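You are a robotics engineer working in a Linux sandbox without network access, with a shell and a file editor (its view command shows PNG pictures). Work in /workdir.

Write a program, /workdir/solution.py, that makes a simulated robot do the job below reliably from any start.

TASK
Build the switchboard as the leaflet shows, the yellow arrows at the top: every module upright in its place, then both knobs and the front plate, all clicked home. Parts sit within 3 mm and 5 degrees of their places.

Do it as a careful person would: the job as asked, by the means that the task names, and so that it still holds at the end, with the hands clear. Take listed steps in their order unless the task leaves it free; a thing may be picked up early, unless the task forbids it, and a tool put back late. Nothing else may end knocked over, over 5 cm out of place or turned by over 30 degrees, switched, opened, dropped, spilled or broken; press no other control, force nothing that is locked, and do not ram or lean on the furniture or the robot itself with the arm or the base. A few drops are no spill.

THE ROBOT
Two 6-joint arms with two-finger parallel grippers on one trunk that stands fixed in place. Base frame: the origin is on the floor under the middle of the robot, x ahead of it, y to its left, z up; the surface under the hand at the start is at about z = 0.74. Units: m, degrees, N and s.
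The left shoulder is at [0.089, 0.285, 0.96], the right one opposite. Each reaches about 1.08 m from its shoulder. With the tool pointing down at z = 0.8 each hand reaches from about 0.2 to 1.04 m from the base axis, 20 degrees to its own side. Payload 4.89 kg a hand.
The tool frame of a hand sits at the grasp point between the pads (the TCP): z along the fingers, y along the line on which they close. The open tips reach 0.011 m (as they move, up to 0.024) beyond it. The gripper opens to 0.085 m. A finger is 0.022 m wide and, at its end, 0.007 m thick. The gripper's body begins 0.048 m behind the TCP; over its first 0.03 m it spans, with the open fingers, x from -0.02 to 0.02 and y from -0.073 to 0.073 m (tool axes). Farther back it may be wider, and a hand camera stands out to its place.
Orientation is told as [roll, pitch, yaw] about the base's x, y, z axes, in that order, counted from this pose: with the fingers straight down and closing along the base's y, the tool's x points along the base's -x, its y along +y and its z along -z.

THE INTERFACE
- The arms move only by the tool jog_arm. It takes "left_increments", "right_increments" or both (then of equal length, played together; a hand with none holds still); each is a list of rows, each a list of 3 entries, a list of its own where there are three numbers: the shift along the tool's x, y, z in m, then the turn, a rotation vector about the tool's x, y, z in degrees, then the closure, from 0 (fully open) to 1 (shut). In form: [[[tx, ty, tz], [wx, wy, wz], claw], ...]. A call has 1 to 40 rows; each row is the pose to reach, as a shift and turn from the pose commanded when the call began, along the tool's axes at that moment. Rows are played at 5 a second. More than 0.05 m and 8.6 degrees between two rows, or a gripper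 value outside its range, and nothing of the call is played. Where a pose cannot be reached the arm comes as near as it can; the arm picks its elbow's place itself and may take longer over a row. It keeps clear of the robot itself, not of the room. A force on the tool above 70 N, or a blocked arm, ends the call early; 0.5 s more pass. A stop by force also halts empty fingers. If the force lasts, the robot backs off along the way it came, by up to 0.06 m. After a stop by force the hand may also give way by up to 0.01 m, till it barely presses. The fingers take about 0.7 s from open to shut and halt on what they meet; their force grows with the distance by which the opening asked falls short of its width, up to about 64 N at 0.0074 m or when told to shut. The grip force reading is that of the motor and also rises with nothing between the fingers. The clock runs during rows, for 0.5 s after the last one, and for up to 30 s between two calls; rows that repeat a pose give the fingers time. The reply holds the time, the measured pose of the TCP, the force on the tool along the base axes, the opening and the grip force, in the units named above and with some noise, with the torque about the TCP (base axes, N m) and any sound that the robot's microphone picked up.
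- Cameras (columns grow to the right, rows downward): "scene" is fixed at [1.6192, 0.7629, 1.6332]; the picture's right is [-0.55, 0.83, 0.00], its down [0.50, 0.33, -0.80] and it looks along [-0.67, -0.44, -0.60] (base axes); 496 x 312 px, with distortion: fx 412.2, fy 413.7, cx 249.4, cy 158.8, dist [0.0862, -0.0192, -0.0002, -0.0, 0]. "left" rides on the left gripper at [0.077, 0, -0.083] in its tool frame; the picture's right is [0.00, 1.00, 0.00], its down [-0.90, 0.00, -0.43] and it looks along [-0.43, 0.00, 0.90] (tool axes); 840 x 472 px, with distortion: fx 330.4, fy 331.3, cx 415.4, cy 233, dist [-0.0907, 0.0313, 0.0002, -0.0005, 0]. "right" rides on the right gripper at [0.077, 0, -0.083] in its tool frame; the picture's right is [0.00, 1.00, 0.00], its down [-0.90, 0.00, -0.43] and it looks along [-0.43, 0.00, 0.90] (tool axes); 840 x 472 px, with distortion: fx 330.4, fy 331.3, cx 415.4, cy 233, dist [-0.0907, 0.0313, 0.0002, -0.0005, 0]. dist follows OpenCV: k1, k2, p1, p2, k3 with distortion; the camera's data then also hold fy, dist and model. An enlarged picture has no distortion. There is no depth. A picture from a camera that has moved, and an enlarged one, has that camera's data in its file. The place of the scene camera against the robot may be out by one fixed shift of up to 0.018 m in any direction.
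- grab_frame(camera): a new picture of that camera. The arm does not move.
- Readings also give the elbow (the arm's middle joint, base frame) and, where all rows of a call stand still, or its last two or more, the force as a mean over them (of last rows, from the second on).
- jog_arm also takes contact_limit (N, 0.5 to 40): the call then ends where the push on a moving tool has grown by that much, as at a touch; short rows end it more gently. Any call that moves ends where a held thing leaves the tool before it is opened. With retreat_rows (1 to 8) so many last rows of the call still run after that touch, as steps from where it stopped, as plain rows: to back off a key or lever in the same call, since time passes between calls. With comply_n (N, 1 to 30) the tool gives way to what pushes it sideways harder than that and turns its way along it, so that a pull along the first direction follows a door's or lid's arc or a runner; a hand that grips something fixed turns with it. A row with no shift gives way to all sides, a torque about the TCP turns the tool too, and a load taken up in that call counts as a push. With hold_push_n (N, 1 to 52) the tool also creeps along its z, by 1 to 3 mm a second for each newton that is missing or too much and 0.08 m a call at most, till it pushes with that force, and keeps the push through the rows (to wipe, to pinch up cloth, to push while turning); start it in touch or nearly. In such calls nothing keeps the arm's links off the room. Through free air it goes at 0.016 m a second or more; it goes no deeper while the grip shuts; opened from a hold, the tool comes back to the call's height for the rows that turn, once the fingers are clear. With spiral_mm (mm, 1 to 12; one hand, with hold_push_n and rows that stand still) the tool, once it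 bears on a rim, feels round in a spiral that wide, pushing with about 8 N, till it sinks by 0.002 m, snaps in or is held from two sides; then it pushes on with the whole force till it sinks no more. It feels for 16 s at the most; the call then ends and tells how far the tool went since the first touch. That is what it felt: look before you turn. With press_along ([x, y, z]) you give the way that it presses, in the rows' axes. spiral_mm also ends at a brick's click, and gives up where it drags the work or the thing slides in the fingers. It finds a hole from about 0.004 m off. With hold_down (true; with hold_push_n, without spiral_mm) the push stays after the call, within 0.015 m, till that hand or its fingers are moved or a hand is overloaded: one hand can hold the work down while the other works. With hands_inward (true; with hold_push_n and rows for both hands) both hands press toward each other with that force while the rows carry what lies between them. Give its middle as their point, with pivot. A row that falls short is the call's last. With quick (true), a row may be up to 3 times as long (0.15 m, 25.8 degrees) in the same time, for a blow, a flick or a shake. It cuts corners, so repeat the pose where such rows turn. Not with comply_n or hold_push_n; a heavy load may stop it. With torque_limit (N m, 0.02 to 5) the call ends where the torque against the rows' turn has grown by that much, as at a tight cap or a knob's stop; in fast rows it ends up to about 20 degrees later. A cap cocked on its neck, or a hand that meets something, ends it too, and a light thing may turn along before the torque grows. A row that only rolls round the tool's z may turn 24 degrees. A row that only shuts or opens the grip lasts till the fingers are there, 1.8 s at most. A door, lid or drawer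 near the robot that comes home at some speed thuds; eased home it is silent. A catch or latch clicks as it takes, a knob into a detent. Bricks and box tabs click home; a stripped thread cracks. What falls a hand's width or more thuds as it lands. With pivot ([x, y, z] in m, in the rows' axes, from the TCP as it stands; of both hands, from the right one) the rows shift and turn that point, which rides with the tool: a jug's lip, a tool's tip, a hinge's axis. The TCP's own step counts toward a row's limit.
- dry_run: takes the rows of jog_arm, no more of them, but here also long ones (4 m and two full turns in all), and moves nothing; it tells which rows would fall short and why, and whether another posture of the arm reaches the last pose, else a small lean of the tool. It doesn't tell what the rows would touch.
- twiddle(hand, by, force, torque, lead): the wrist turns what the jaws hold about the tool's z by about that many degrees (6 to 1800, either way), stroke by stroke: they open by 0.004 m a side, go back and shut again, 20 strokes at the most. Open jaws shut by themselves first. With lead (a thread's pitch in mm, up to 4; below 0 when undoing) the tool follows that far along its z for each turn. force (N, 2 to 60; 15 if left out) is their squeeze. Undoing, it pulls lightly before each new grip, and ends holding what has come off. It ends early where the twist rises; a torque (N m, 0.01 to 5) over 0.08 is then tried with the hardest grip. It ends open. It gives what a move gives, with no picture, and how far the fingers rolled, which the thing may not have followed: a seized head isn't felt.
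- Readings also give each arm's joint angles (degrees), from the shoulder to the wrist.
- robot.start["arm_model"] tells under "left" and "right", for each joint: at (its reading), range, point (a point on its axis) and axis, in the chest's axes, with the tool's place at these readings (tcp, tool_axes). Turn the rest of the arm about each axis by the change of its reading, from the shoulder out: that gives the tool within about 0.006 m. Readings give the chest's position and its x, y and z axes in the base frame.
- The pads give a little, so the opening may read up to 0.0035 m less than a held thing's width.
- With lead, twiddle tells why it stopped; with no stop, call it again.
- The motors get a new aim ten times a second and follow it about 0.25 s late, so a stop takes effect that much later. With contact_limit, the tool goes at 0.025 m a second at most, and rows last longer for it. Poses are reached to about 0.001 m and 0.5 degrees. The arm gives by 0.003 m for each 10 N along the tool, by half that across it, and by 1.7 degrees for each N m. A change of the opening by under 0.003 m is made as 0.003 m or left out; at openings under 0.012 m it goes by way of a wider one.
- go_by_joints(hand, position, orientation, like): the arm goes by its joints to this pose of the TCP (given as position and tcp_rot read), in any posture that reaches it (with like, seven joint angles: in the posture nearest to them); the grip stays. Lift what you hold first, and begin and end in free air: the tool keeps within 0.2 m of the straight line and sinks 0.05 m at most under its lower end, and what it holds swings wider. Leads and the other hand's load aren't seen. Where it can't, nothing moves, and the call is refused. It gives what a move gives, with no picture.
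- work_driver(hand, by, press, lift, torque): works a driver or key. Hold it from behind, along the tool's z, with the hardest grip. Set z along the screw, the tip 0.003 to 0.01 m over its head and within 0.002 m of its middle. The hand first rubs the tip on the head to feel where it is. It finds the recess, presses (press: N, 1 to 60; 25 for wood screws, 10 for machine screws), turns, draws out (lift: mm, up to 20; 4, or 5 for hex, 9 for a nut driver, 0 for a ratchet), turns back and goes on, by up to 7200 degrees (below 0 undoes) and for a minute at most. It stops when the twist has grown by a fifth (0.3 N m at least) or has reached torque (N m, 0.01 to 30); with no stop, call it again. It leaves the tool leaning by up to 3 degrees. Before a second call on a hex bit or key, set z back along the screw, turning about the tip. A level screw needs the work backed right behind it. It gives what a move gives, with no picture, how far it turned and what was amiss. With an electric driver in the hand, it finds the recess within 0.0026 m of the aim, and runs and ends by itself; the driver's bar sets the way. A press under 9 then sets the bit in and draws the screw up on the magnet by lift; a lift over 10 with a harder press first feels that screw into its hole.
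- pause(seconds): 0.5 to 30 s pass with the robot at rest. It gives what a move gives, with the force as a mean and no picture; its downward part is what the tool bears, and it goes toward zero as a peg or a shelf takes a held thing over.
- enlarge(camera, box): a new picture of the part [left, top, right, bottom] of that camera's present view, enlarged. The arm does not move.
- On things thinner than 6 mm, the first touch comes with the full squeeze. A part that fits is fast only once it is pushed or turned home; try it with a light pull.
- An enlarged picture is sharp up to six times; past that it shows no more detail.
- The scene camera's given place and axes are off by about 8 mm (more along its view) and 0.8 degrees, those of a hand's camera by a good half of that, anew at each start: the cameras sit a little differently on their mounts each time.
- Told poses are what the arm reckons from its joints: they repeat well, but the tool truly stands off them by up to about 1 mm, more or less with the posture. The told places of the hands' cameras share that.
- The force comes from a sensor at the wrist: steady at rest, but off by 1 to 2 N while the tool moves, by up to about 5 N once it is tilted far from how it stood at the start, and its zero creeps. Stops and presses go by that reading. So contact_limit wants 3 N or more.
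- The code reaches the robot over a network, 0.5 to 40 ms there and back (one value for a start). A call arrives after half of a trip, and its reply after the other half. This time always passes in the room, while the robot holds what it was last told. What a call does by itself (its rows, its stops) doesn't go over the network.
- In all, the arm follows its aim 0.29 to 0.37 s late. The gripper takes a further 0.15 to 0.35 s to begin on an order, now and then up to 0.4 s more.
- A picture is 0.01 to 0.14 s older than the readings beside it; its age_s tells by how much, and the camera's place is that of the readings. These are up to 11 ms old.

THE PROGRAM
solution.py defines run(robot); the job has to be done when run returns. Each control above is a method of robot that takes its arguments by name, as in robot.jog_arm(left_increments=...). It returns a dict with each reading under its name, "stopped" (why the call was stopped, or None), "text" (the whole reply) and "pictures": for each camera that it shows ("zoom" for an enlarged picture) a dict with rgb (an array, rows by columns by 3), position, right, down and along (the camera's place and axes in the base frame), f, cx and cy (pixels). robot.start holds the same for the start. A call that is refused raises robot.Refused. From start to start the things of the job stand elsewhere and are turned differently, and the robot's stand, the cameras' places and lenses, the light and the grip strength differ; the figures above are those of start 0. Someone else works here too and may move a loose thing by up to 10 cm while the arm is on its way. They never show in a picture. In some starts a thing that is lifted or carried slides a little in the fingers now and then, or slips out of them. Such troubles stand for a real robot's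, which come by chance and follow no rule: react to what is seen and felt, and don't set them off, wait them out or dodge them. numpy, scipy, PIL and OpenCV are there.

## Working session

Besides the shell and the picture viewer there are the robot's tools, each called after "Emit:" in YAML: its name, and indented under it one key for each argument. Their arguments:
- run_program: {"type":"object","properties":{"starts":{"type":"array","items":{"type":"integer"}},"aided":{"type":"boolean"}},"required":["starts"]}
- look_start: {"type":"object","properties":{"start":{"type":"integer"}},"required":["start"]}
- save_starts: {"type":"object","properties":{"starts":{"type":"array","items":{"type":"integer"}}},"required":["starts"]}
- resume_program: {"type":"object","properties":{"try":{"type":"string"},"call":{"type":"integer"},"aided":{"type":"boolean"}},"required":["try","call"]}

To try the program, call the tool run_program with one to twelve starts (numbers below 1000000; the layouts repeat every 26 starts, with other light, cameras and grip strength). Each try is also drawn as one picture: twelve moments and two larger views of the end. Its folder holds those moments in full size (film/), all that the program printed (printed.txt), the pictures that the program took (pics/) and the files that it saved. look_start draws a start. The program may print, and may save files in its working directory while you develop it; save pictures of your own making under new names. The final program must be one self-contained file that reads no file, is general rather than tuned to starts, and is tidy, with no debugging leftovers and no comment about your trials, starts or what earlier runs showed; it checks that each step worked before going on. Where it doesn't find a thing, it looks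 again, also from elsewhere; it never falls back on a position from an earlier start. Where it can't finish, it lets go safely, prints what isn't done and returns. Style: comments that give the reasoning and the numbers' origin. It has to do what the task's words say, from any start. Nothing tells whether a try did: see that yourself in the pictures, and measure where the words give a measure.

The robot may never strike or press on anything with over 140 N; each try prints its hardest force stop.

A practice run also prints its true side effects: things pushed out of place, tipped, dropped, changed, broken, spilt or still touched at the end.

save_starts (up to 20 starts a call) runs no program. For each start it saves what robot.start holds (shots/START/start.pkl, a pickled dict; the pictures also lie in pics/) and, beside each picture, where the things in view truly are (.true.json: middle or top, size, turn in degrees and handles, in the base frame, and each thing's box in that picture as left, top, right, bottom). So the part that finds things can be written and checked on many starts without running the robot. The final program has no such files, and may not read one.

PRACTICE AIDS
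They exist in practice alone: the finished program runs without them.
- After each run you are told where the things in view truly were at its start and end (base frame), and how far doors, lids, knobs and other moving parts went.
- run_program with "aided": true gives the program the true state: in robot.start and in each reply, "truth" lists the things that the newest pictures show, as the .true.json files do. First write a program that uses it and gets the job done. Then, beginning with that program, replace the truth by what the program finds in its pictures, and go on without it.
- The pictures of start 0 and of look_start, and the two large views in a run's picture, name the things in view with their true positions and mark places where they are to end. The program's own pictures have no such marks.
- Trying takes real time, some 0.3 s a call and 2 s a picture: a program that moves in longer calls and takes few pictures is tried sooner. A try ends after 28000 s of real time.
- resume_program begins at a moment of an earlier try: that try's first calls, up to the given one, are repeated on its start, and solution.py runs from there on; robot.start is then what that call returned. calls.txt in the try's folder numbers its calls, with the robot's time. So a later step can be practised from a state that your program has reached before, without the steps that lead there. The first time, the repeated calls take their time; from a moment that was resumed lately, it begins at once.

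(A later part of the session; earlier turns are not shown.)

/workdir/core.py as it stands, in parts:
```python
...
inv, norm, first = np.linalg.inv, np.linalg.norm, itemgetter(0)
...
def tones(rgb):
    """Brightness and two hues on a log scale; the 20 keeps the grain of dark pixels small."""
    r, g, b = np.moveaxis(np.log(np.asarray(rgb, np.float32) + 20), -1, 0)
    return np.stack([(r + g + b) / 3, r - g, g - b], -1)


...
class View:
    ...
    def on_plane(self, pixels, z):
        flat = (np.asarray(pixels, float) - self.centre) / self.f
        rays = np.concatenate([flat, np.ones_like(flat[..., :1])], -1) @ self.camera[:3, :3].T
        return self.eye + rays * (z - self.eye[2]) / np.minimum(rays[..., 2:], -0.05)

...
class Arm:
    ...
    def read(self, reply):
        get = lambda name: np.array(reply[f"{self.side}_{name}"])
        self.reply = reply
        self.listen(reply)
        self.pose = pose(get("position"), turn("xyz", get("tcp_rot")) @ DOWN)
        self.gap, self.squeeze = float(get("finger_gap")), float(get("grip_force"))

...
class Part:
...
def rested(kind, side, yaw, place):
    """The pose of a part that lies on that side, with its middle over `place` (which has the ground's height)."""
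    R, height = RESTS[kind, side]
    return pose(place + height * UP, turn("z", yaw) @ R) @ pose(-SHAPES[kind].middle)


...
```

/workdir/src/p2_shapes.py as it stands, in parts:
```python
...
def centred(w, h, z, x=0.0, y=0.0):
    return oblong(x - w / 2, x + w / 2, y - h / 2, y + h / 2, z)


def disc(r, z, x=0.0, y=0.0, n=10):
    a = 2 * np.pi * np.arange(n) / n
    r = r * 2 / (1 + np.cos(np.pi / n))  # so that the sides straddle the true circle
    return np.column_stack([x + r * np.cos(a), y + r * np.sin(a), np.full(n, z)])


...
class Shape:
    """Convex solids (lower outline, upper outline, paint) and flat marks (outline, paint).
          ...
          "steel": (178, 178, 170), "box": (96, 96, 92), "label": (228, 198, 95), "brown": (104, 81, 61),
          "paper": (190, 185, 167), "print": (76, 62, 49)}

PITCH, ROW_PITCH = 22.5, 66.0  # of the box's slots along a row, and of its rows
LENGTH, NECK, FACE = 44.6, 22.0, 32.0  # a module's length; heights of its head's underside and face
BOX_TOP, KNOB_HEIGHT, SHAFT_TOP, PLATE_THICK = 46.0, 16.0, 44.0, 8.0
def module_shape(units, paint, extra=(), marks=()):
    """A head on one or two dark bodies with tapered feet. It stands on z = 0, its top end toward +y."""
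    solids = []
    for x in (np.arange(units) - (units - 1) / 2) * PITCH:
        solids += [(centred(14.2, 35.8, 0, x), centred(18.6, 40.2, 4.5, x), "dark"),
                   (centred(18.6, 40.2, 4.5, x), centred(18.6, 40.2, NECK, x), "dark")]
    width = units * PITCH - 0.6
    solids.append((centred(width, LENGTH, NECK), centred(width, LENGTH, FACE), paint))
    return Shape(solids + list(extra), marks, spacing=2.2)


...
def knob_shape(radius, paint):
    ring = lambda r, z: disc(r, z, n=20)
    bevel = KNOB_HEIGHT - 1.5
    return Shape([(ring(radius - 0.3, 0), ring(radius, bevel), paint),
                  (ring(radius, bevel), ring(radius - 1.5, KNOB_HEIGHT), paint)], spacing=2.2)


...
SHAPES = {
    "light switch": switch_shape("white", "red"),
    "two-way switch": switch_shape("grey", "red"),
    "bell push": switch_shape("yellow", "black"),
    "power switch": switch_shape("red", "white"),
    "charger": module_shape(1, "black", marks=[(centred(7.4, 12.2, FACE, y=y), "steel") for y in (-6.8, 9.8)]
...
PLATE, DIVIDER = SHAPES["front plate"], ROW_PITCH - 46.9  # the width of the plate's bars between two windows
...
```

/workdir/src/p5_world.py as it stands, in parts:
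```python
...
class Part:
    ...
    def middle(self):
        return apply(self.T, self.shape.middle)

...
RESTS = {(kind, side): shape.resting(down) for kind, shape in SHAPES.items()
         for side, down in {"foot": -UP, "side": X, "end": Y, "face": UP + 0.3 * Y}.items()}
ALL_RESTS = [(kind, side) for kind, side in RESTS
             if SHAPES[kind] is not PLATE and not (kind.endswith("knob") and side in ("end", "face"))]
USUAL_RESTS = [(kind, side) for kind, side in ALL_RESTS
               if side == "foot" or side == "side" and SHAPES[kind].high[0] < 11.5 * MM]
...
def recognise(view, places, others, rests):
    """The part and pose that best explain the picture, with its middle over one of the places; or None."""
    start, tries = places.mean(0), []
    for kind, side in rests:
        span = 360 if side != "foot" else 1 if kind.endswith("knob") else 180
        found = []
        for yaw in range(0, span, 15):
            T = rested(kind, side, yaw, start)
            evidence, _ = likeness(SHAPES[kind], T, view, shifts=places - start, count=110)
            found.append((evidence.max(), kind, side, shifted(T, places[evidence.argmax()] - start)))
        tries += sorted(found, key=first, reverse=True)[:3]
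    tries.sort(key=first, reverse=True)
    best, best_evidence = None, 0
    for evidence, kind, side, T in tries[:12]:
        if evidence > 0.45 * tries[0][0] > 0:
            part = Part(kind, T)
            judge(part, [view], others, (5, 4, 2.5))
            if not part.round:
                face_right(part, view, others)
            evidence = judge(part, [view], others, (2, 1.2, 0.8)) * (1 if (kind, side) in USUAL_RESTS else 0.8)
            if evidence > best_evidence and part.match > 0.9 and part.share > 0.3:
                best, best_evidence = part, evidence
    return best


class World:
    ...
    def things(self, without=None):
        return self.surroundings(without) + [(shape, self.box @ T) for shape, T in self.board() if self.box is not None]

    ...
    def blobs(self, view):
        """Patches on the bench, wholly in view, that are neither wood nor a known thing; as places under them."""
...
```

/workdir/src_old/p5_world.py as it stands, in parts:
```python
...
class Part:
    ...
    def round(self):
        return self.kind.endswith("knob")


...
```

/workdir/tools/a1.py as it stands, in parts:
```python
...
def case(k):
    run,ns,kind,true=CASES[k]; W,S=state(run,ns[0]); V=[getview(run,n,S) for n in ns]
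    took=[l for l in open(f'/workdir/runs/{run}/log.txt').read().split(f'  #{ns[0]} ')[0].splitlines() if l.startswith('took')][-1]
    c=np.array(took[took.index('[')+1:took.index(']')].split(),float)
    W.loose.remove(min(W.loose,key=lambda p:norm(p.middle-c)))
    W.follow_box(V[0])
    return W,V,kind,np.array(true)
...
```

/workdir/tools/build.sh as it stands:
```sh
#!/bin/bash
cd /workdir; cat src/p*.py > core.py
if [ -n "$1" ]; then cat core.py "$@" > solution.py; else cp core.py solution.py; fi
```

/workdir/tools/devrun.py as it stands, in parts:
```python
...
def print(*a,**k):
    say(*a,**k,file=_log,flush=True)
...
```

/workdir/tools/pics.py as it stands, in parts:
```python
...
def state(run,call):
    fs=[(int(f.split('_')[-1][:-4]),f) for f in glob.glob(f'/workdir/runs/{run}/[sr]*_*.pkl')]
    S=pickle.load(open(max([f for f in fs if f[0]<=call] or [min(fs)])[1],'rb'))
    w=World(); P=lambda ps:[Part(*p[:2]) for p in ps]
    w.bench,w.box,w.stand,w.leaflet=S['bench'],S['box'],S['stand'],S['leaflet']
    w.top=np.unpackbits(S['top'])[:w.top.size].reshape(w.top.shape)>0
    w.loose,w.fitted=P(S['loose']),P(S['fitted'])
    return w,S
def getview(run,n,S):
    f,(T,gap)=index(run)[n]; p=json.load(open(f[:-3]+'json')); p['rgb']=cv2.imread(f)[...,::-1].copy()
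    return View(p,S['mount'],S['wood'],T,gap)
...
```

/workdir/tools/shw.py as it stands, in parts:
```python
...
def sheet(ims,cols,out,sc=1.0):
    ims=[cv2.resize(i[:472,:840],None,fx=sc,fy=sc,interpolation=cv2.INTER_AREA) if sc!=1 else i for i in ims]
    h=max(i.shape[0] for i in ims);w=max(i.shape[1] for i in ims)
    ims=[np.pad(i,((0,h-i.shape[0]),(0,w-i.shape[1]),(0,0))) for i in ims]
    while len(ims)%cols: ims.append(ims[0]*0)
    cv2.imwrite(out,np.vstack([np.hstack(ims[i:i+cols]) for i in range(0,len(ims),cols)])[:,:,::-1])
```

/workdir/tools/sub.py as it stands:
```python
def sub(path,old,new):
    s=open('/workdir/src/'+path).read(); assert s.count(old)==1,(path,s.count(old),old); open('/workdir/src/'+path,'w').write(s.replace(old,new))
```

View /workdir/view/a.png

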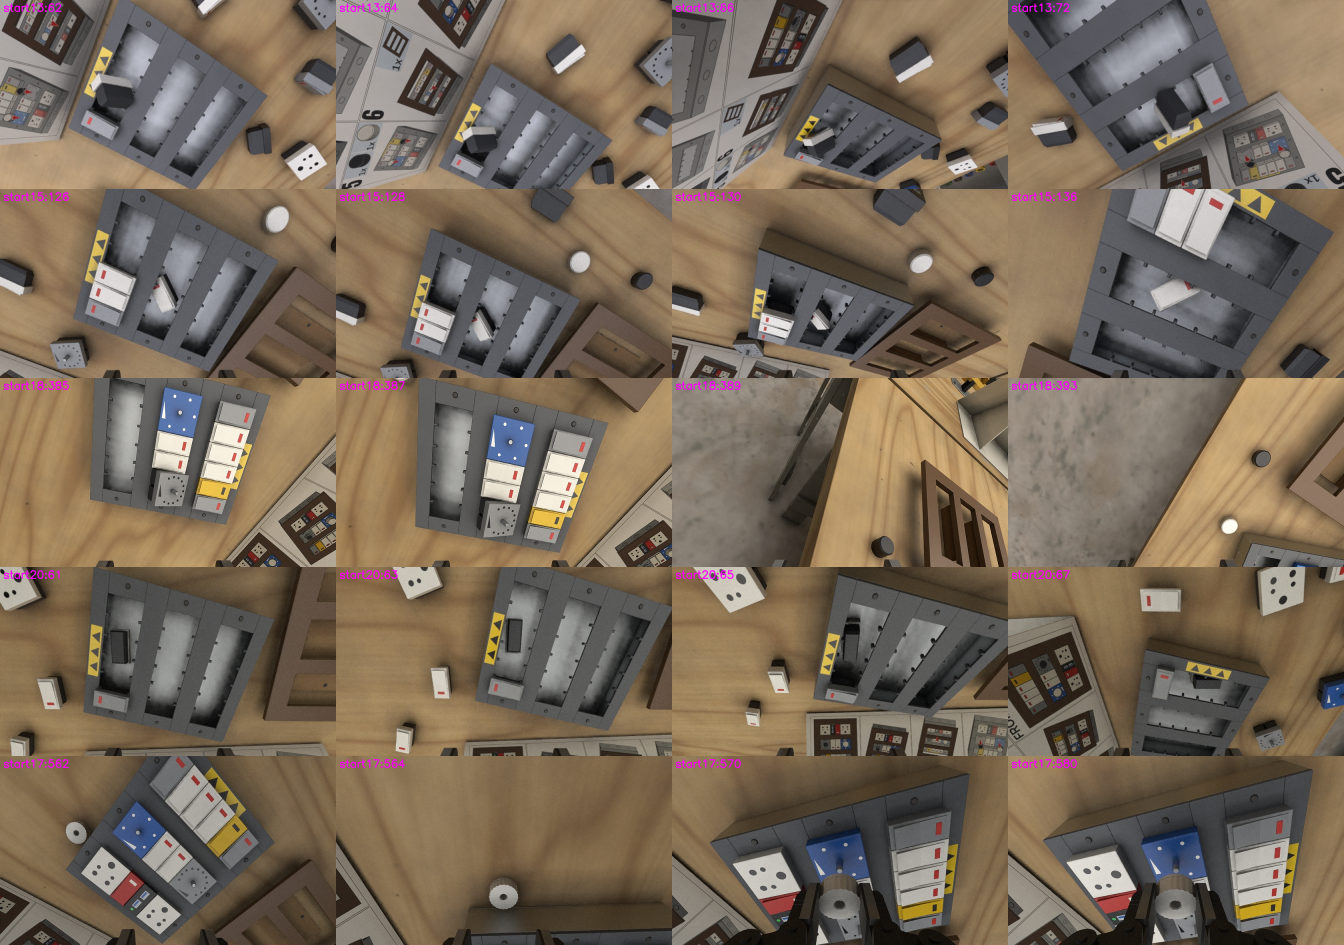

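```bash
cd /workdir; grep -n -B4 "left the tool\|slipped out\|doesn't sit as" runs/01[5-7]_start*/log.txt | grep -v "look$" | cut -c1-235 | sed 's/runs\///;s/\/log.txt//' | grep -v "Trouble: stopped" | head -n 90
```

```text
015_start0-292-  #214 368.2 3 [ 0.0006 -0.0002  0.0496]  [0.6786, 0.1544, 0.8202] [0.0, -9.9, 96.5] F [-0.8, -0.2, 0.4] [0.03, -0.13, -0.02] 0.0566 0.1
015_start0-293-  #215 370.6 9 [-0.      0.0003  0.0351] {'contact_limit': 5} [0.6782, 0.1605, 0.7854] [0.0, -9.9, 96.5] F [-0.5, -0.4, 0.6] [0.05, -0.08, -0.01] 0.0566 0.0
015_start0-294-  #216 372.1 1 [ 0.      0.0006 -0.0002]  [0.677, 0.1597, 0.7857] [-0.5, -10.1, 96.0] F [-0.9, -0.3, 1.2] [-0.01, -0.09, -0.01] 0.0452 37.9
015_start0-295-took fan regulator [0.6773 0.1637 0.7618] 0.0452 37.9 [ 0.0006  0.0007 -0.0002]
015_start0:296:  #217 373.2 2 [-0.0132 -0.0006 -0.0738]  [0.6773, 0.16, 0.8604] [-0.1, -10.2, 95.9] F [-0.6, -0.1, 0.0] [0.03, -0.09, -0.02] 0.0378 0.0 stopped in row 2 (left hand): the held thing left the tool; the comman
--
015_start0-392-  #283 473.2 9 [-0.0006 -0.0004  0.035 ] {'contact_limit': 5} [0.5142, -0.0107, 0.7862] [-0.2, 0.0, -70.8] F [-0.3, 0.1, 0.3] [0.01, -0.06, 0.05] 0.0566 0.0
015_start0-393-  #284 474.7 1 [ 0.     -0.0001  0.0003]  [0.5142, -0.0107, 0.7864] [-0.2, 0.0, -70.3] F [-1.2, 0.5, 3.9] [0.01, -0.05, 0.04] 0.0452 39.9
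015_start0-394-took dimmer [ 0.5141 -0.0107  0.7618] 0.0452 39.9 [-0.      0.0001 -0.0005]
015_start0-395-  #285 475.7 2 [-0.     -0.0003 -0.075 ]  [0.5141, -0.011, 0.8602] [-0.2, 0.0, -70.3] F [-0.1, -0.2, -0.7] [0.05, -0.03, 0.02] 0.0452 37.8
015_start0:396:  #286 477.5 12 [ 0.0648  0.3817 -0.0055]  [0.7349, 0.1129, 0.8642] [-0.2, 0.1, -24.1] F [-0.3, -0.4, 0.2] [0.05, -0.07, 0.03] 0.0378 0.1 stopped in row 7 (left hand): the held thing left the tool; the comma
--
015_start11-230-  #164 279.6 2 [ 0.0003 -0.0002  0.0037]  [0.8226, 0.3693, 0.849] [-0.2, -0.2, -49.4] F [-0.1, 0.2, -0.6] [-0.03, 0.01, 0.04] 0.0449 50.0
015_start11-231-  #165 280.6 2 [ 0.0004 -0.0002  0.0005]  [0.8214, 0.37, 0.8485] [0.0, -0.6, -49.4] F [-0.2, -0.4, -0.7] [0.08, -0.01, 0.03] 0.0449 49.7
015_start11-232-  #166 281.6 2 [-0.0009  0.0002  0.    ]  [0.8225, 0.3696, 0.8481] [-0.2, -0.2, -49.4] F [-0.1, -0.2, -0.7] [0.03, 0.0, 0.03] 0.0449 49.4
015_start11-233-settled 2 0.4
015_start11:234:  #167 283.2 11 [0.0001 0.0001 0.038 ] {'contact_limit': 5} [0.8226, 0.369, 0.825] [-0.1, -0.4, -49.4] F [0.1, -0.2, 0.0] [0.01, 0.04, 0.02] 0.0353 1.0 stopped in row 7 (left hand): the held thing left the 
015_start11:235:Trouble: the fan regulator slipped out
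--
016_start1-353-  #261 496.2 8 [-0.0007  0.      0.035 ] {'contact_limit': 5} [0.5676, 0.1265, 0.7867] [-0.1, 0.2, -26.3] F [0.2, 0.6, 0.6] [-0.11, 0.03, 0.02] 0.0568 0.2
016_start1-354-  #262 497.8 1 [-0.0003  0.      0.0006]  [0.5681, 0.1255, 0.7856] [0.3, -0.2, -26.3] F [0.8, 0.2, 0.8] [-0.04, 0.11, 0.01] 0.0447 31.7
016_start1-355-took five-pin insert [0.5679 0.1264 0.756 ] 0.0447 31.7 0
016_start1-356-  #263 498.9 2 [-0.0003  0.0004 -0.075 ]  [0.5682, 0.1267, 0.8607] [0.3, -0.1, -26.3] F [0.4, 0.3, -0.1] [-0.06, 0.05, 0.0] 0.0447 31.3
016_start1:357:  #264 501.8 11 [-0.2842  0.1662 -0.0015]  [0.8971, 0.1505, 0.8633] [0.1, -0.2, 10.0] F [0.4, -0.2, 0.2] [0.01, 0.05, 0.0] 0.0389 0.0 stopped in row 11 (left hand): the held thing left the tool; the commande
--
016_start11-284-  #208 372.7 8 [ 0.0002 -0.0001  0.0347] {'contact_limit': 5} [0.6071, -0.0568, 0.7868] [0.1, 0.1, -76.2] F [-0.8, 0.2, 0.1] [-0.03, -0.07, 0.01] 0.0564 0.0
016_start11-285-  #209 374.1 1 [ 0.0001 -0.0001  0.0006]  [0.6073, -0.0566, 0.7869] [0.0, -0.1, -76.7] F [-0.9, -0.2, 2.1] [0.07, -0.05, 0.04] 0.0449 49.3
016_start11-286-took dimmer [ 0.607  -0.0567  0.762 ] 0.0449 49.3 0
016_start11-287-  #210 375.1 2 [-0.0001 -0.     -0.075 ]  [0.607, -0.0561, 0.8614] [-0.1, -0.2, -76.7] F [0.0, 0.0, -1.2] [-0.01, 0.02, 0.01] 0.0449 39.4
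016_start11:288:  #211 381.3 30 [ 0.2847  0.3511 -0.0051]  [0.8826, 0.302, 0.864] [0.4, -0.3, 130.1] F [-0.1, -0.3, -0.3] [0.04, -0.01, 0.02] 0.0377 0.2 stopped in row 29 (left hand): the held thing left the tool; the comm
--
016_start4-251-  #184 334.1 7 [ 0.   -0.    0.02] {'contact_limit': 4} [0.8365, 0.2329, 0.8205] [0.1, -0.1, 3.2] F [0.3, 0.0, 1.6] [0.0, 0.06, 0.0] 0.0399 0.0 stopped in row 7 (left hand): the force on the tool changed by 
016_start4-252-press at 1.2013700107564238
016_start4-253-  #185 337.3 9 [ 0. -0.  0.] {'hold_push_n': 50} [0.8368, 0.2327, 0.8198] [-0.1, -0.4, 3.1] F [-13.5, 2.4, 52.9] [-0.45, 0.57, 0.13] 0.0369 33.4 heard: snap
016_start4-254-pressed 0.44428425390779375 1
016_start4:255:  #186 338.4 3 [-0.0001  0.0001 -0.0455]  [0.8363, 0.2326, 0.8369] [0.3, 0.3, 3.2] F [0.1, 0.0, -0.7] [-0.02, 0.01, -0.01] 0.0399 0.0 stopped in row 3 (left hand): the held thing left the tool; the commanded
--
016_start6-213-  #157 280.3 8 [-0.0002  0.0003  0.0347] {'contact_limit': 5} [0.7425, 0.2536, 0.7858] [-0.1, -0.1, 81.8] F [0.1, -0.7, 0.1] [0.09, 0.01, 0.04] 0.0564 0.0
016_start6-214-  #158 281.8 1 [0.0003 0.0001 0.0003]  [0.7421, 0.2534, 0.7859] [0.3, 0.2, 81.8] F [1.3, 0.1, 2.4] [0.05, 0.06, 0.03] 0.0448 46.2
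016_start6-215-took fan regulator [0.7424 0.2534 0.7614] 0.0448 46.2 0
016_start6-216-  #159 282.8 2 [ 0.0003  0.0004 -0.075 ]  [0.742, 0.2536, 0.8602] [0.3, 0.2, 81.8] F [-0.1, -0.1, -0.9] [0.03, 0.01, 0.0] 0.0448 58.9
016_start6:217:  #160 284.9 12 [ 0.1442 -0.147  -0.004 ]  [0.835, 0.131, 0.8631] [0.7, 0.1, 27.3] F [-0.1, -0.2, -0.5] [0.02, -0.01, 0.02] 0.0383 0.0 stopped in row 8 (left hand): the held thing left the tool; the commande
--
016_start8-445-  #324 612.0 8 [ 0.0002 -0.0001  0.0346] {'contact_limit': 5} [0.5773, -0.0303, 0.7862] [-0.2, 0.3, -152.3] F [0.5, 0.0, -0.7] [0.0, 0.08, 0.02] 0.0567 0.2
016_start8-446-  #325 613.5 1 [-0.0005 -0.0001  0.0001]  [0.5772, -0.0304, 0.7864] [-0.2, -0.2, -152.3] F [0.7, 0.0, -0.8] [0.0, 0.09, 0.01] 0.0448 27.8
016_start8-447-took five-pin insert [ 0.5768 -0.0304  0.7559] 0.0448 27.8 0
016_start8-448-  #326 614.6 2 [-0.0003 -0.0003 -0.075 ]  [0.5765, -0.03, 0.8615] [-0.2, -0.2, -152.3] F [0.6, -0.2, -1.0] [0.03, 0.08, 0.0] 0.0448 28.2
016_start8:449:  #327 616.5 17 [ 0.3182 -0.1329 -0.0035]  [0.6381, 0.0458, 0.9118] [0.0, -0.4, -158.4] F [0.6, -0.2, -0.8] [0.03, 0.07, 0.0] 0.0381 0.1 heard: thud stopped in row 6 (left hand): the held thing left the tool
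--
016_start9-368-  #267 495.2 7 [0.   0.   0.02] {'contact_limit': 4} [0.8609, 0.3151, 0.8214] [-0.1, -0.1, 2.0] F [-0.1, -0.3, 1.2] [0.04, -0.01, -0.01] 0.04 0.1 stopped in row 7 (left hand): the force on the tool changed b
016_start9-369-press at 1.320388089051043
016_start9-370-  #268 498.4 9 [0. 0. 0.] {'hold_push_n': 50} [0.8611, 0.3149, 0.8201] [0.0, -0.3, 2.0] F [-13.0, 0.3, 50.4] [0.21, 0.53, -0.01] 0.0391 11.4 heard: snap
016_start9-371-pressed 0.029352155434141103 1
016_start9:372:  #269 499.4 3 [-0.0003  0.0003 -0.046 ]  [0.8615, 0.315, 0.8378] [-0.2, 0.1, 2.0] F [-0.1, -0.3, -1.0] [0.06, -0.03, -0.03] 0.0396 0.1 stopped in row 3 (left hand): the held thing left the tool; the command
--
017_start14-536-  #396 811.8 3 [ 0.0032 -0.0002  0.0497]  [0.4385, 0.3128, 0.7952] [0.2, -36.1, -139.1] F [0.1, 0.2, 2.3] [0.14, -0.15, -0.01] 0.0564 0.1
017_start14-537-  #397 814.2 9 [0.0003 0.0007 0.035 ] {'contact_limit': 5} [0.4245, 0.2989, 0.7664] [0.3, -36.1, -139.2] F [0.5, 0.3, 2.8] [0.12, -0.13, -0.02] 0.0564 0.1
017_start14-538-  #398 815.8 1 [-0.0007 -0.0005  0.0002]  [0.4234, 0.2989, 0.7664] [-0.3, -36.1, -138.2] F [0.5, 0.4, 2.3] [0.09, -0.11, -0.02] 0.0451 50.6
017_start14-539-took charger [0.407  0.2842 0.7502] 0.0451 50.6 43
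017_start14:540:  #399 817.1 2 [-0.0442 -0.0003 -0.0606]  [0.4234, 0.2989, 0.8419] [-0.2, -35.8, -138.2] F [0.5, 0.2, 1.7] [0.09, -0.07, -0.03] 0.036 0.1 stopped in row 2 (left hand): the held thing left the tool; the comm
--
017_start16-251-  #190 355.3 9 [-0.0005 -0.0009  0.0351] {'contact_limit': 5} [0.7981, 0.3783, 0.7861] [0.0, 0.0, 138.7] F [0.2, -0.2, 0.1] [0.03, 0.03, 0.01] 0.0568 0.0
017_start16-252-  #191 356.8 1 [0.0002 0.0004 0.    ]  [0.7981, 0.3783, 0.7862] [0.0, 0.0, 138.7] F [0.1, 0.1, -0.2] [-0.02, 0.01, 0.02] 0.0448 38.3
017_start16-253-took fan regulator [0.798  0.3779 0.7619] 0.0448 38.3 0
017_start16-254-  #192 357.9 2 [ 0.     0.    -0.075]  [0.7982, 0.3782, 0.8615] [0.0, 0.0, 138.7] F [0.0, -0.1, -1.5] [0.02, 0.0, -0.01] 0.0448 38.0
017_start16:255:  #193 361.8 21 [ 0.169   0.079  -0.0027]  [0.8644, 0.2268, 0.8641] [0.2, 0.0, 15.0] F [0.5, 0.0, -0.3] [-0.02, 0.09, -0.01] 0.0392 0.0 stopped in row 17 (left hand): the held thing left the tool; the comma
017_start16-256-  #194 363.2 4 [-0.0127 -0.0192 -0.0002]  [0.8818, 0.2115, 0.864] [0.2, 0.0, 0.0] F [-0.2, -0.3, -0.3] [0.02, -0.03, 0.01] 0.0392 0.2
017_start16-258-held fan regulator 0.5 [-6.6745 -0.0403  5.4575] [ 0.0143  6.1812 -0.1425]
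017_start16:259:Trouble: the fan regulator doesn't sit as it was taken
--
017_start17-139-  #104 207.7 7 [0.     0.0001 0.02  ] {'contact_limit': 4} [0.8316, 0.3753, 0.8206] [-0.2, -0.1, -133.4] F [-0.4, -1.5, 0.6] [0.2, -0.01, 0.01] 0.0402 0.1 stopped in row 7 (left hand): the force on the tool
017_start17-140-press at 1.2543480440683694
017_start17-141-  #105 210.9 9 [0. 0. 0.] {'hold_push_n': 50} [0.8328, 0.3749, 0.8187] [-0.2, 0.4, -133.4] F [-11.4, -2.9, 50.0] [0.17, 0.47, 0.04] 0.0421 15.0 heard: snap
017_start17-142-pressed -0.7027366385050151 1
017_start17:143:  #106 212.0 3 [ 0.     -0.0014 -0.0466]  [0.8307, 0.3766, 0.8373] [-0.1, -0.5, -132.9] F [-0.6, -0.3, -1.5] [0.04, -0.06, -0.01] 0.0382 0.1 stopped in row 3 (left hand): the held thing left the tool; the c
```

```bash
cd /workdir; python3 - <<'E'
import glob,re,collections
import numpy as np
tot=collections.Counter()
for d in sorted(glob.glob('runs/01[3-7]_*')):
    try: L=open(d+'/log.txt').read().splitlines()
    except OSError: continue
    for i,l in enumerate(L):
        m=re.match(r'held ([a-z\- ]+) ([\d.]+) \[(.*?)\] \[(.*?)\]',l)
        if m:
            v=np.array(m[3].split(),float); r=np.array(m[4].split(),float); tot[m[1]]+=1
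            if abs(v[2])>1.6 or abs(v[0])>2.0 or abs(r[1])>4: print(d[5:],m[1],m[2],v.round(1),r.round(1))
print(tot)
E
```

```text
015_start0 light switch 0.96 [0.4 0.3 2.5] [0.1 0.4 0. ]
015_start0 dimmer 0.84 [ 0.1 -0.1  3.9] [-0.  -0.5  0.1]
015_start0 front plate 0.96 [ 0.8 -0.3 -2.1] [-0.2 -0.1 -0.3]
015_start11 bell push 0.94 [-0.8  0.2  4.2] [-0.  -0.6  0.3]
015_start11 fan regulator 0.91 [-0.5  0.3  2.9] [0.1 0.  0.2]
016_start1 light switch 0.94 [ 0.  -0.4  3.9] [-0.  -1.2 -0.2]
016_start1 two-way switch 0.97 [2.2 0.2 1.2] [0.  0.3 0.1]
016_start1 light switch 0.98 [ 0.1 -0.3  3.9] [-0.1 -0.4 -0.2]
016_start1 five-pin insert 0.98 [ 0.4 -0.   4.7] [0.  0.6 0. ]
016_start10 front plate 0.97 [ 0.1 -0.1 -1.9] [-0.3 -0.2 -0.1]
016_start11 two-way switch 0.91 [ 0.5 -0.2  1.9] [-0.1 -0.8 -0.1]
016_start11 bell push 0.92 [-2.2  0.1  0.9] [ 0.  -0.2 -0.1]
016_start11 two-way switch 0.94 [0.2 0.3 4.1] [0.  0.5 0. ]
016_start11 light switch 0.71 [-0.3 -0.1 11. ] [  0.  -16.6  -0.1]
016_start11 light switch 0.9 [-0.3  0.2  2.2] [-0.   4.1  0.1]
016_start12 light switch 0.72 [-2.2 -0.3  8.2] [-0.1 15.1 -0.1]
016_start12 light switch 0.73 [-3.7 -0.3  7.5] [ 0.   2.4 -0.3]
016_start12 light switch 0.85 [ 2.9 -0.7 -5.8] [-0.1 -1.9 -0.1]
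016_start12 bell push 0.92 [-2.1 -0.8  0.4] [-0.1  0.3 -0.2]
016_start12 light switch 0.8 [ 1.7 -0.7  2.5] [-0.1 -0.7  0.4]
016_start12 charger 0.73 [ 1.6 -0.2 -5.3] [ 0.  -3.3 -0.2]
016_start12 black knob 0.66 [ 1.4 -0.2 -2.3] [-0.  10.6 -0. ]
016_start12 black knob 0.66 [ 0.6 -0.3 -2.7] [-0.  -9.2 -0. ]
016_start3 charger 1.0 [-2.7 -0.1  1.9] [ 0.   3.9 -0.3]
016_start4 bell push 0.93 [-1.2 -0.   2.2] [ 0.1 -0.4 -0.3]
016_start5 bell push 0.82 [4.4 0.1 3.8] [ 0.1 16.8 -0.3]
016_start7 bell push 0.82 [ 0.3 -0.2  2.5] [-0.1 -1.1  0.3]
016_start7 light switch 0.86 [-2.4 -0.5  1. ] [-0.1 -0.2 -0.4]
016_start7 charger 0.85 [4.4 0.  4.3] [ 0.  16.4 -0. ]
016_start7 front plate 0.92 [ 0.5 -0.4 -2.4] [ 0.2 -0.   0. ]
016_start9 bell push 0.86 [-1.2 -0.   1.9] [-0.   2.8  0.1]
017_start14 bell push 0.92 [-2.6  0.2  1. ] [ 0.1 -0.1  0.2]
017_start14 light switch 0.82 [1.5 0.2 0.6] [ 0.  -4.7 -0.1]
017_start14 light switch 0.79 [ 2.1  0.4 -0.5] [-0.  -2.   0.1]
017_start14 dimmer 0.83 [ 0.9 -0.4 -2.8] [-0.1  4.8  0.1]
017_start16 bell push 0.93 [-2.1  0.2  0.1] [-0.   0.7  0.1]
017_start16 bell push 0.95 [ 0.8 -0.1  4.1] [ 0.  -1.2 -0.1]
017_start16 fan regulator 0.5 [-6.7 -0.   5.5] [ 0.   6.2 -0.1]
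017_start16 light switch 0.8 [ 0.9  0.1 -1.3] [-0.1 -5.   0.4]
017_start16 charger 1.0 [-2.  -0.1  2. ] [-0.1  3.6  0.2]
017_start16 five-pin insert 0.97 [0.4 0.7 3.2] [0.1 0.2 0.3]
017_start17 white knob 0.73 [ 1.4 -0.1 -2.8] [ 0.   1.6 -0. ]
017_start18 two-way switch 0.84 [ 0.8 -0.3  3.7] [-0.1  0.   0. ]
017_start18 bell push 0.86 [-2.2 -0.3  2.3] [-0.1  3.  -0.1]
017_start18 light switch 0.89 [-1.1 -0.4  3.3] [-0.1  5.2 -0.1]
Counter({'light switch': 156, 'two-way switch': 104, 'bell push': 54, 'five-pin insert': 41, 'charger': 28, 'fan regulator': 22, 'dimmer': 16, 'front plate': 15, 'power switch': 12, 'white knob': 11, 'black knob': 11})
```

```bash
cd /workdir/tools; cat reg.py; cat a1.py; cat sub.py; cat shw.py; python3 - <<'E'
from pics import *
run='017_start17'; W,S=state(run,564); ims=[]
for n in (562,564):
    v=getview(run,n,S); P=Part('white knob',rested('white knob','foot',0,np.array([0,0,0.74])))
    ys,xs=np.nonzero((v.tones[...,0]>5.2)&(v.woodiness<0.01)); 
    c=np.array({562:(190,192),564:(420,345)}[n]); cr=v.rgb[c[1]-60:c[1]+60,c[0]-60:c[0]+60]
    ims.append(cv2.resize(cr,None,fx=4,fy=4,interpolation=cv2.INTER_CUBIC)); print(v.size,v.f,norm(v.on_plane(c,0.756)-v.eye),v.rgb[c[1]-8:c[1]+8,c[0]-8:c[0]+8].reshape(-1,3).min(0),v.wood)
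sheet(ims,2,'/workdir/view/a.png',1)
E
```

```text
"""set-up regression on recorded runs"""
from pics import *
import core,time,multiprocessing,io,contextlib
np.set_printoptions(precision=3,suppress=True,linewidth=200)
def one(run):
  o=io.StringIO()
  with contextlib.redirect_stdout(o):
    s=int(run.split('start')[1]); W0,S=state(run,0); I=sorted(index(run))[:7]
    V=[getview(run,n,dict(S,mount=np.eye(4))) for n in I]; W=World(); W.map_bench(V); t=time.time()
    b,T=W.search(BOX,np.eye(4),V,[]); W.box=T; l,L=W.search(LEAFLET,LEAFLET_REST,V,[(BOX_ROOM,W.box)])
    tb=[t for t in truth(s) if 'box' in t['name']][0]
    print(run,'box',round(b,2),((T[:2,3]-tb['centre'][:2])*1e3).round(),round(wrap(heading(T[:,0])-tb['yaw'])),'leaflet',round(l,2),((L[:2,3]-S['leaflet'][:2,3])*1e3).round())
    V=[getview(run,n,S) for n in I]; W.bench=S['bench']; W.box=pose([*tb['centre'][:2],W.bench],turn('z',tb['yaw'])); W.find_leaflet(V); W.find_plate(V)
    for v in V[:6]: W.observe(v)
    compare(W,s); pickle.dump((W.top,W.box,W.stand,W.leaflet,[(p.kind,p.T) for p in W.loose]),open(f'/workdir/data/W{s%26}.pkl','wb'))
  return ''.join(l+'\n' for l in o.getvalue().splitlines() if 'extra front' not in l)
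if __name__=='__main__':
    runs=[d.split('/')[-1] for a in sys.argv[1:] for d in sorted(glob.glob(f'/workdir/runs/{a}*'))]
    for r in multiprocessing.Pool(2).imap(one,runs): print(r,end='')
from pics import *
import time
np.set_printoptions(precision=3,suppress=True,linewidth=200)
CASES={'a':('016_start1',(272,274,276),'five-pin insert',[0.897,0.149,0.782]),'b':('016_start6',(168,170,172),'fan regulator',[0.807,0.144,0.799]),'c':('016_start11',(219,221,223),'dimmer',[0.885,0.304,0.806])}
def case(k):
    run,ns,kind,true=CASES[k]; W,S=state(run,ns[0]); V=[getview(run,n,S) for n in ns]
    took=[l for l in open(f'/workdir/runs/{run}/log.txt').read().split(f'  #{ns[0]} ')[0].splitlines() if l.startswith('took')][-1]
    c=np.array(took[took.index('[')+1:took.index(']')].split(),float)
    W.loose.remove(min(W.loose,key=lambda p:norm(p.middle-c)))
    W.follow_box(V[0])
    return W,V,kind,np.array(true)
if __name__=='__main__':
    ims=[]
    for k in 'abc':
        W,V,kind,true=case(k)
        things=W.things()
        surfaces, depths = zip(*[view.draw(things + [(BOX_FLOOR, W.box)], W.bench) for view in V])
        G=commonness(V,surfaces)
        ims+=[cv2.applyColorMap(np.uint8(surfaces[0]*8),cv2.COLORMAP_TURBO),np.dstack([np.uint8(np.clip((depths[0]-0.15)*1000,0,255))]*3),np.dstack([np.uint8(np.clip((G[0]+4.5)*55,0,255))]*3)]
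    sheet(ims,3,'/workdir/view/a.png',0.6)
def sub(path,old,new):
    s=open('/workdir/src/'+path).read(); assert s.count(old)==1,(path,s.count(old),old); open('/workdir/src/'+path,'w').write(s.replace(old,new))
import pickle,cv2,numpy as np,sys
def sheet(ims,cols,out,sc=1.0):
    ims=[cv2.resize(i[:472,:840],None,fx=sc,fy=sc,interpolation=cv2.INTER_AREA) if sc!=1 else i for i in ims]
    h=max(i.shape[0] for i in ims);w=max(i.shape[1] for i in ims)
    ims=[np.pad(i,((0,h-i.shape[0]),(0,w-i.shape[1]),(0,0))) for i in ims]
    while len(ims)%cols: ims.append(ims[0]*0)
    cv2.imwrite(out,np.vstack([np.hstack(ims[i:i+cols]) for i in range(0,len(ims),cols)])[:,:,::-1])
[840 475] 509.0 0.3194511140183305 [28 27 24] [123. 102.  74.]
[840 475] 509.0 0.19347688397431506 [30 29 24] [134. 111.  80.]
```

View /workdir/view/a.png

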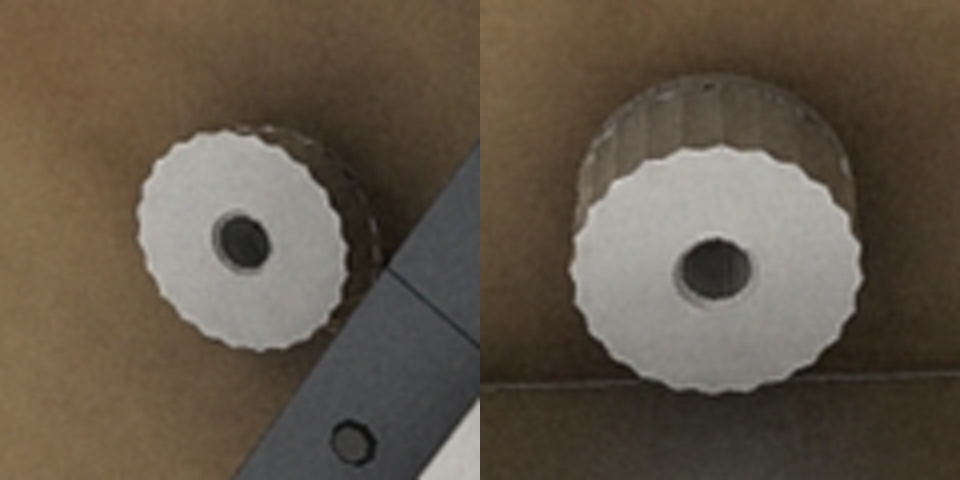

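```bash
cd /workdir/tools; cp -r ../src ../src_017; python3 - <<'E'
from sub import sub
sub('p2_shapes.py','''    """A head on one or two dark bodies with tapered feet. It stands on z = 0, its top end toward +y."""
    solids = []
    for x in (np.arange(units) - (units - 1) / 2) * PITCH:
        solids += [(centred(14.2, 35.8, 0, x), centred(18.6, 40.2, 4.5, x), "dark"),
                   (centred(18.6, 40.2, 4.5, x), centred(18.6, 40.2, NECK, x), "dark")]
    width = units * PITCH - 0.6
    solids.append((centred(width, LENGTH, NECK), centred(width, LENGTH, FACE), paint))
''','''    """A head on a dark body with a tapered foot. It stands on z = 0, its top end toward +y."""
    width = units * PITCH - 0.6
    solids = [(centred(width - 7.7, 35.8, 0), centred(width - 3.3, 40.2, 4.5), "dark"),
              (centred(width - 3.3, 40.2, 4.5), centred(width - 3.3, 40.2, NECK), "dark"),
              (centred(width, LENGTH, NECK), centred(width, LENGTH, FACE), paint)]
''')
sub('p2_shapes.py','''    bevel = KNOB_HEIGHT - 1.5
    return Shape([(ring(radius - 0.3, 0), ring(radius, bevel), paint),
                  (ring(radius, bevel), ring(radius - 1.5, KNOB_HEIGHT), paint)], spacing=2.2)''','''    bevel, bore = KNOB_HEIGHT - 1.5, (disc(3.4, 0)[::-1], "hole")
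    return Shape([(ring(radius - 0.3, 0), ring(radius, bevel), paint),
                  (ring(radius, bevel), ring(radius - 1.5, KNOB_HEIGHT), paint)], [bore], spacing=2.2)''')
sub('p2_shapes.py','''"print": (76, 62, 49)}''','''"print": (76, 62, 49), "hole": (42, 41, 37)}''')
sub('p5_world.py','''             if SHAPES[kind] is not PLATE and not (kind.endswith("knob") and side in ("end", "face"))]''','''             if SHAPES[kind] is not PLATE and not (kind.endswith("knob") and side == "end")]''')
sub('p5_world.py','''        span = 360 if side != "foot" else 1 if kind.endswith("knob") else 180
''','''        span = 1 if kind.endswith("knob") and side != "side" else 180 if side == "foot" else 360
''')
E
cat > b4.py <<'E'
from pics import *
import time
def show(run,n,xy,r=0.03):
    W,S=state(run,n); v=getview(run,n,S)
    W.loose=[p for p in W.loose if norm(p.middle[:2]-xy)>0.04]
    for places in W.blobs(v):
        if norm(places.mean(0)[:2]-xy)<r:
            for rests in (USUAL_RESTS,ALL_RESTS):
                t=time.time(); p=recognise(v,places,W.things(),rests)
                print(run,n,len(places),p and (p.kind,p.middle.round(3),p.T[:3,2].round(2),round(p.match,2),round(p.share,2)),round(time.time()-t,1))
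for n in (450,452,454,456,458,460,478,480,484,486): show('017_start14',n,[0.961,0.257])
print(state('017_start17',590)[1]['held'])
for n in (560,562,564): show('017_start17',n,[0.85,0.2],0.08)
E
cd ..; tools/build.sh; cd tools; python3 -c "
from vis import *
print(RESTS['white knob','face'],RESTS['dimmer','face'],RESTS['five-pin insert','face'])"; python3 b4.py
```

```text
(array([[-1.0000000e+00,  0.0000000e+00,  1.2246468e-16],
       [ 0.0000000e+00,  1.0000000e+00,  0.0000000e+00],
       [-1.2246468e-16,  0.0000000e+00, -1.0000000e+00]]), np.float64(0.008)) (array([[ 1.        , -0.        ,  0.        ],
       [ 0.        , -0.85032103,  0.52626434],
       [-0.        , -0.52626434, -0.85032103]]), np.float64(0.020238904991338326)) (array([[-1.0000000e+00,  0.0000000e+00,  1.2246468e-16],
       [ 0.0000000e+00,  1.0000000e+00,  0.0000000e+00],
       [-1.2246468e-16,  0.0000000e+00, -1.0000000e+00]]), np.float64(0.016))
017_start14 456 157 ('charger', array([0.972, 0.263, 0.75 ]), array([0.4 , 0.91, 0.09]), np.float64(2.9), np.float64(0.37)) 1.4
017_start14 456 157 ('charger', array([0.972, 0.263, 0.75 ]), array([0.4 , 0.91, 0.09]), np.float64(2.9), np.float64(0.37)) 2.6
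017_start14 458 151 ('charger', array([0.97 , 0.252, 0.75 ]), array([0.2 , 0.97, 0.09]), np.float64(3.09), np.float64(0.33)) 1.3
017_start14 458 151 ('five-pin insert', array([0.962, 0.256, 0.756]), array([-0.,  0., -1.]), np.float64(2.81), np.float64(0.65)) 2.7
017_start14 478 160 None 1.2
017_start14 478 160 ('five-pin insert', array([0.962, 0.257, 0.756]), array([-0.,  0., -1.]), np.float64(2.73), np.float64(0.76)) 2.8
017_start14 480 168 ('two-way switch', array([0.967, 0.264, 0.75 ]), array([0.43, 0.9 , 0.09]), np.float64(1.55), np.float64(0.32)) 1.4
017_start14 480 168 ('five-pin insert', array([0.961, 0.257, 0.756]), array([-0.,  0., -1.]), np.float64(2.49), np.float64(0.75)) 3.2
017_start14 484 163 ('charger', array([0.969, 0.264, 0.75 ]), array([0.35, 0.93, 0.09]), np.float64(2.83), np.float64(0.36)) 1.4
017_start14 484 163 ('five-pin insert', array([0.961, 0.257, 0.756]), array([-0.,  0., -1.]), np.float64(2.61), np.float64(0.82)) 3.0
017_start14 486 140 ('charger', array([0.968, 0.25 , 0.75 ]), array([ 0.93, -0.36,  0.09]), np.float64(2.75), np.float64(0.31)) 1.3
017_start14 486 140 ('five-pin insert', array([0.962, 0.257, 0.756]), array([-0.,  0., -1.]), np.float64(2.78), np.float64(0.69)) 2.8
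[('white knob', array([[-6.90180349e-01, -6.88236741e-01, -2.23564922e-01,
         3.08782104e-03],
       [-7.05541203e-01,  7.08660412e-01, -3.46860878e-03,
        -1.00101512e-04],
       [ 1.60818834e-01,  1.55340298e-01, -9.74682869e-01,
         2.52938098e-02],
       [ 0.00000000e+00,  0.00000000e+00,  0.00000000e+00,
         1.00000000e+00]]), False)]
017_start17 560 53 ('white knob', array([0.85 , 0.199, 0.748]), array([0., 0., 1.]), np.float64(2.66), np.float64(0.51)) 0.2
017_start17 560 53 ('white knob', array([0.85 , 0.199, 0.748]), array([0., 0., 1.]), np.float64(2.66), np.float64(0.51)) 1.3
017_start17 562 48 ('white knob', array([0.85 , 0.198, 0.748]), array([0., 0., 1.]), np.float64(2.65), np.float64(0.57)) 0.2
017_start17 562 48 ('white knob', array([0.85 , 0.199, 0.748]), array([ 0.,  0., -1.]), np.float64(2.36), np.float64(0.97)) 0.8
017_start17 564 42 ('white knob', array([0.85 , 0.2  , 0.748]), array([0., 0., 1.]), np.float64(2.34), np.float64(0.62)) 0.2
017_start17 564 42 ('white knob', array([0.85 , 0.199, 0.748]), array([ 0.,  0., -1.]), np.float64(2.21), np.float64(1.0)) 0.7
```

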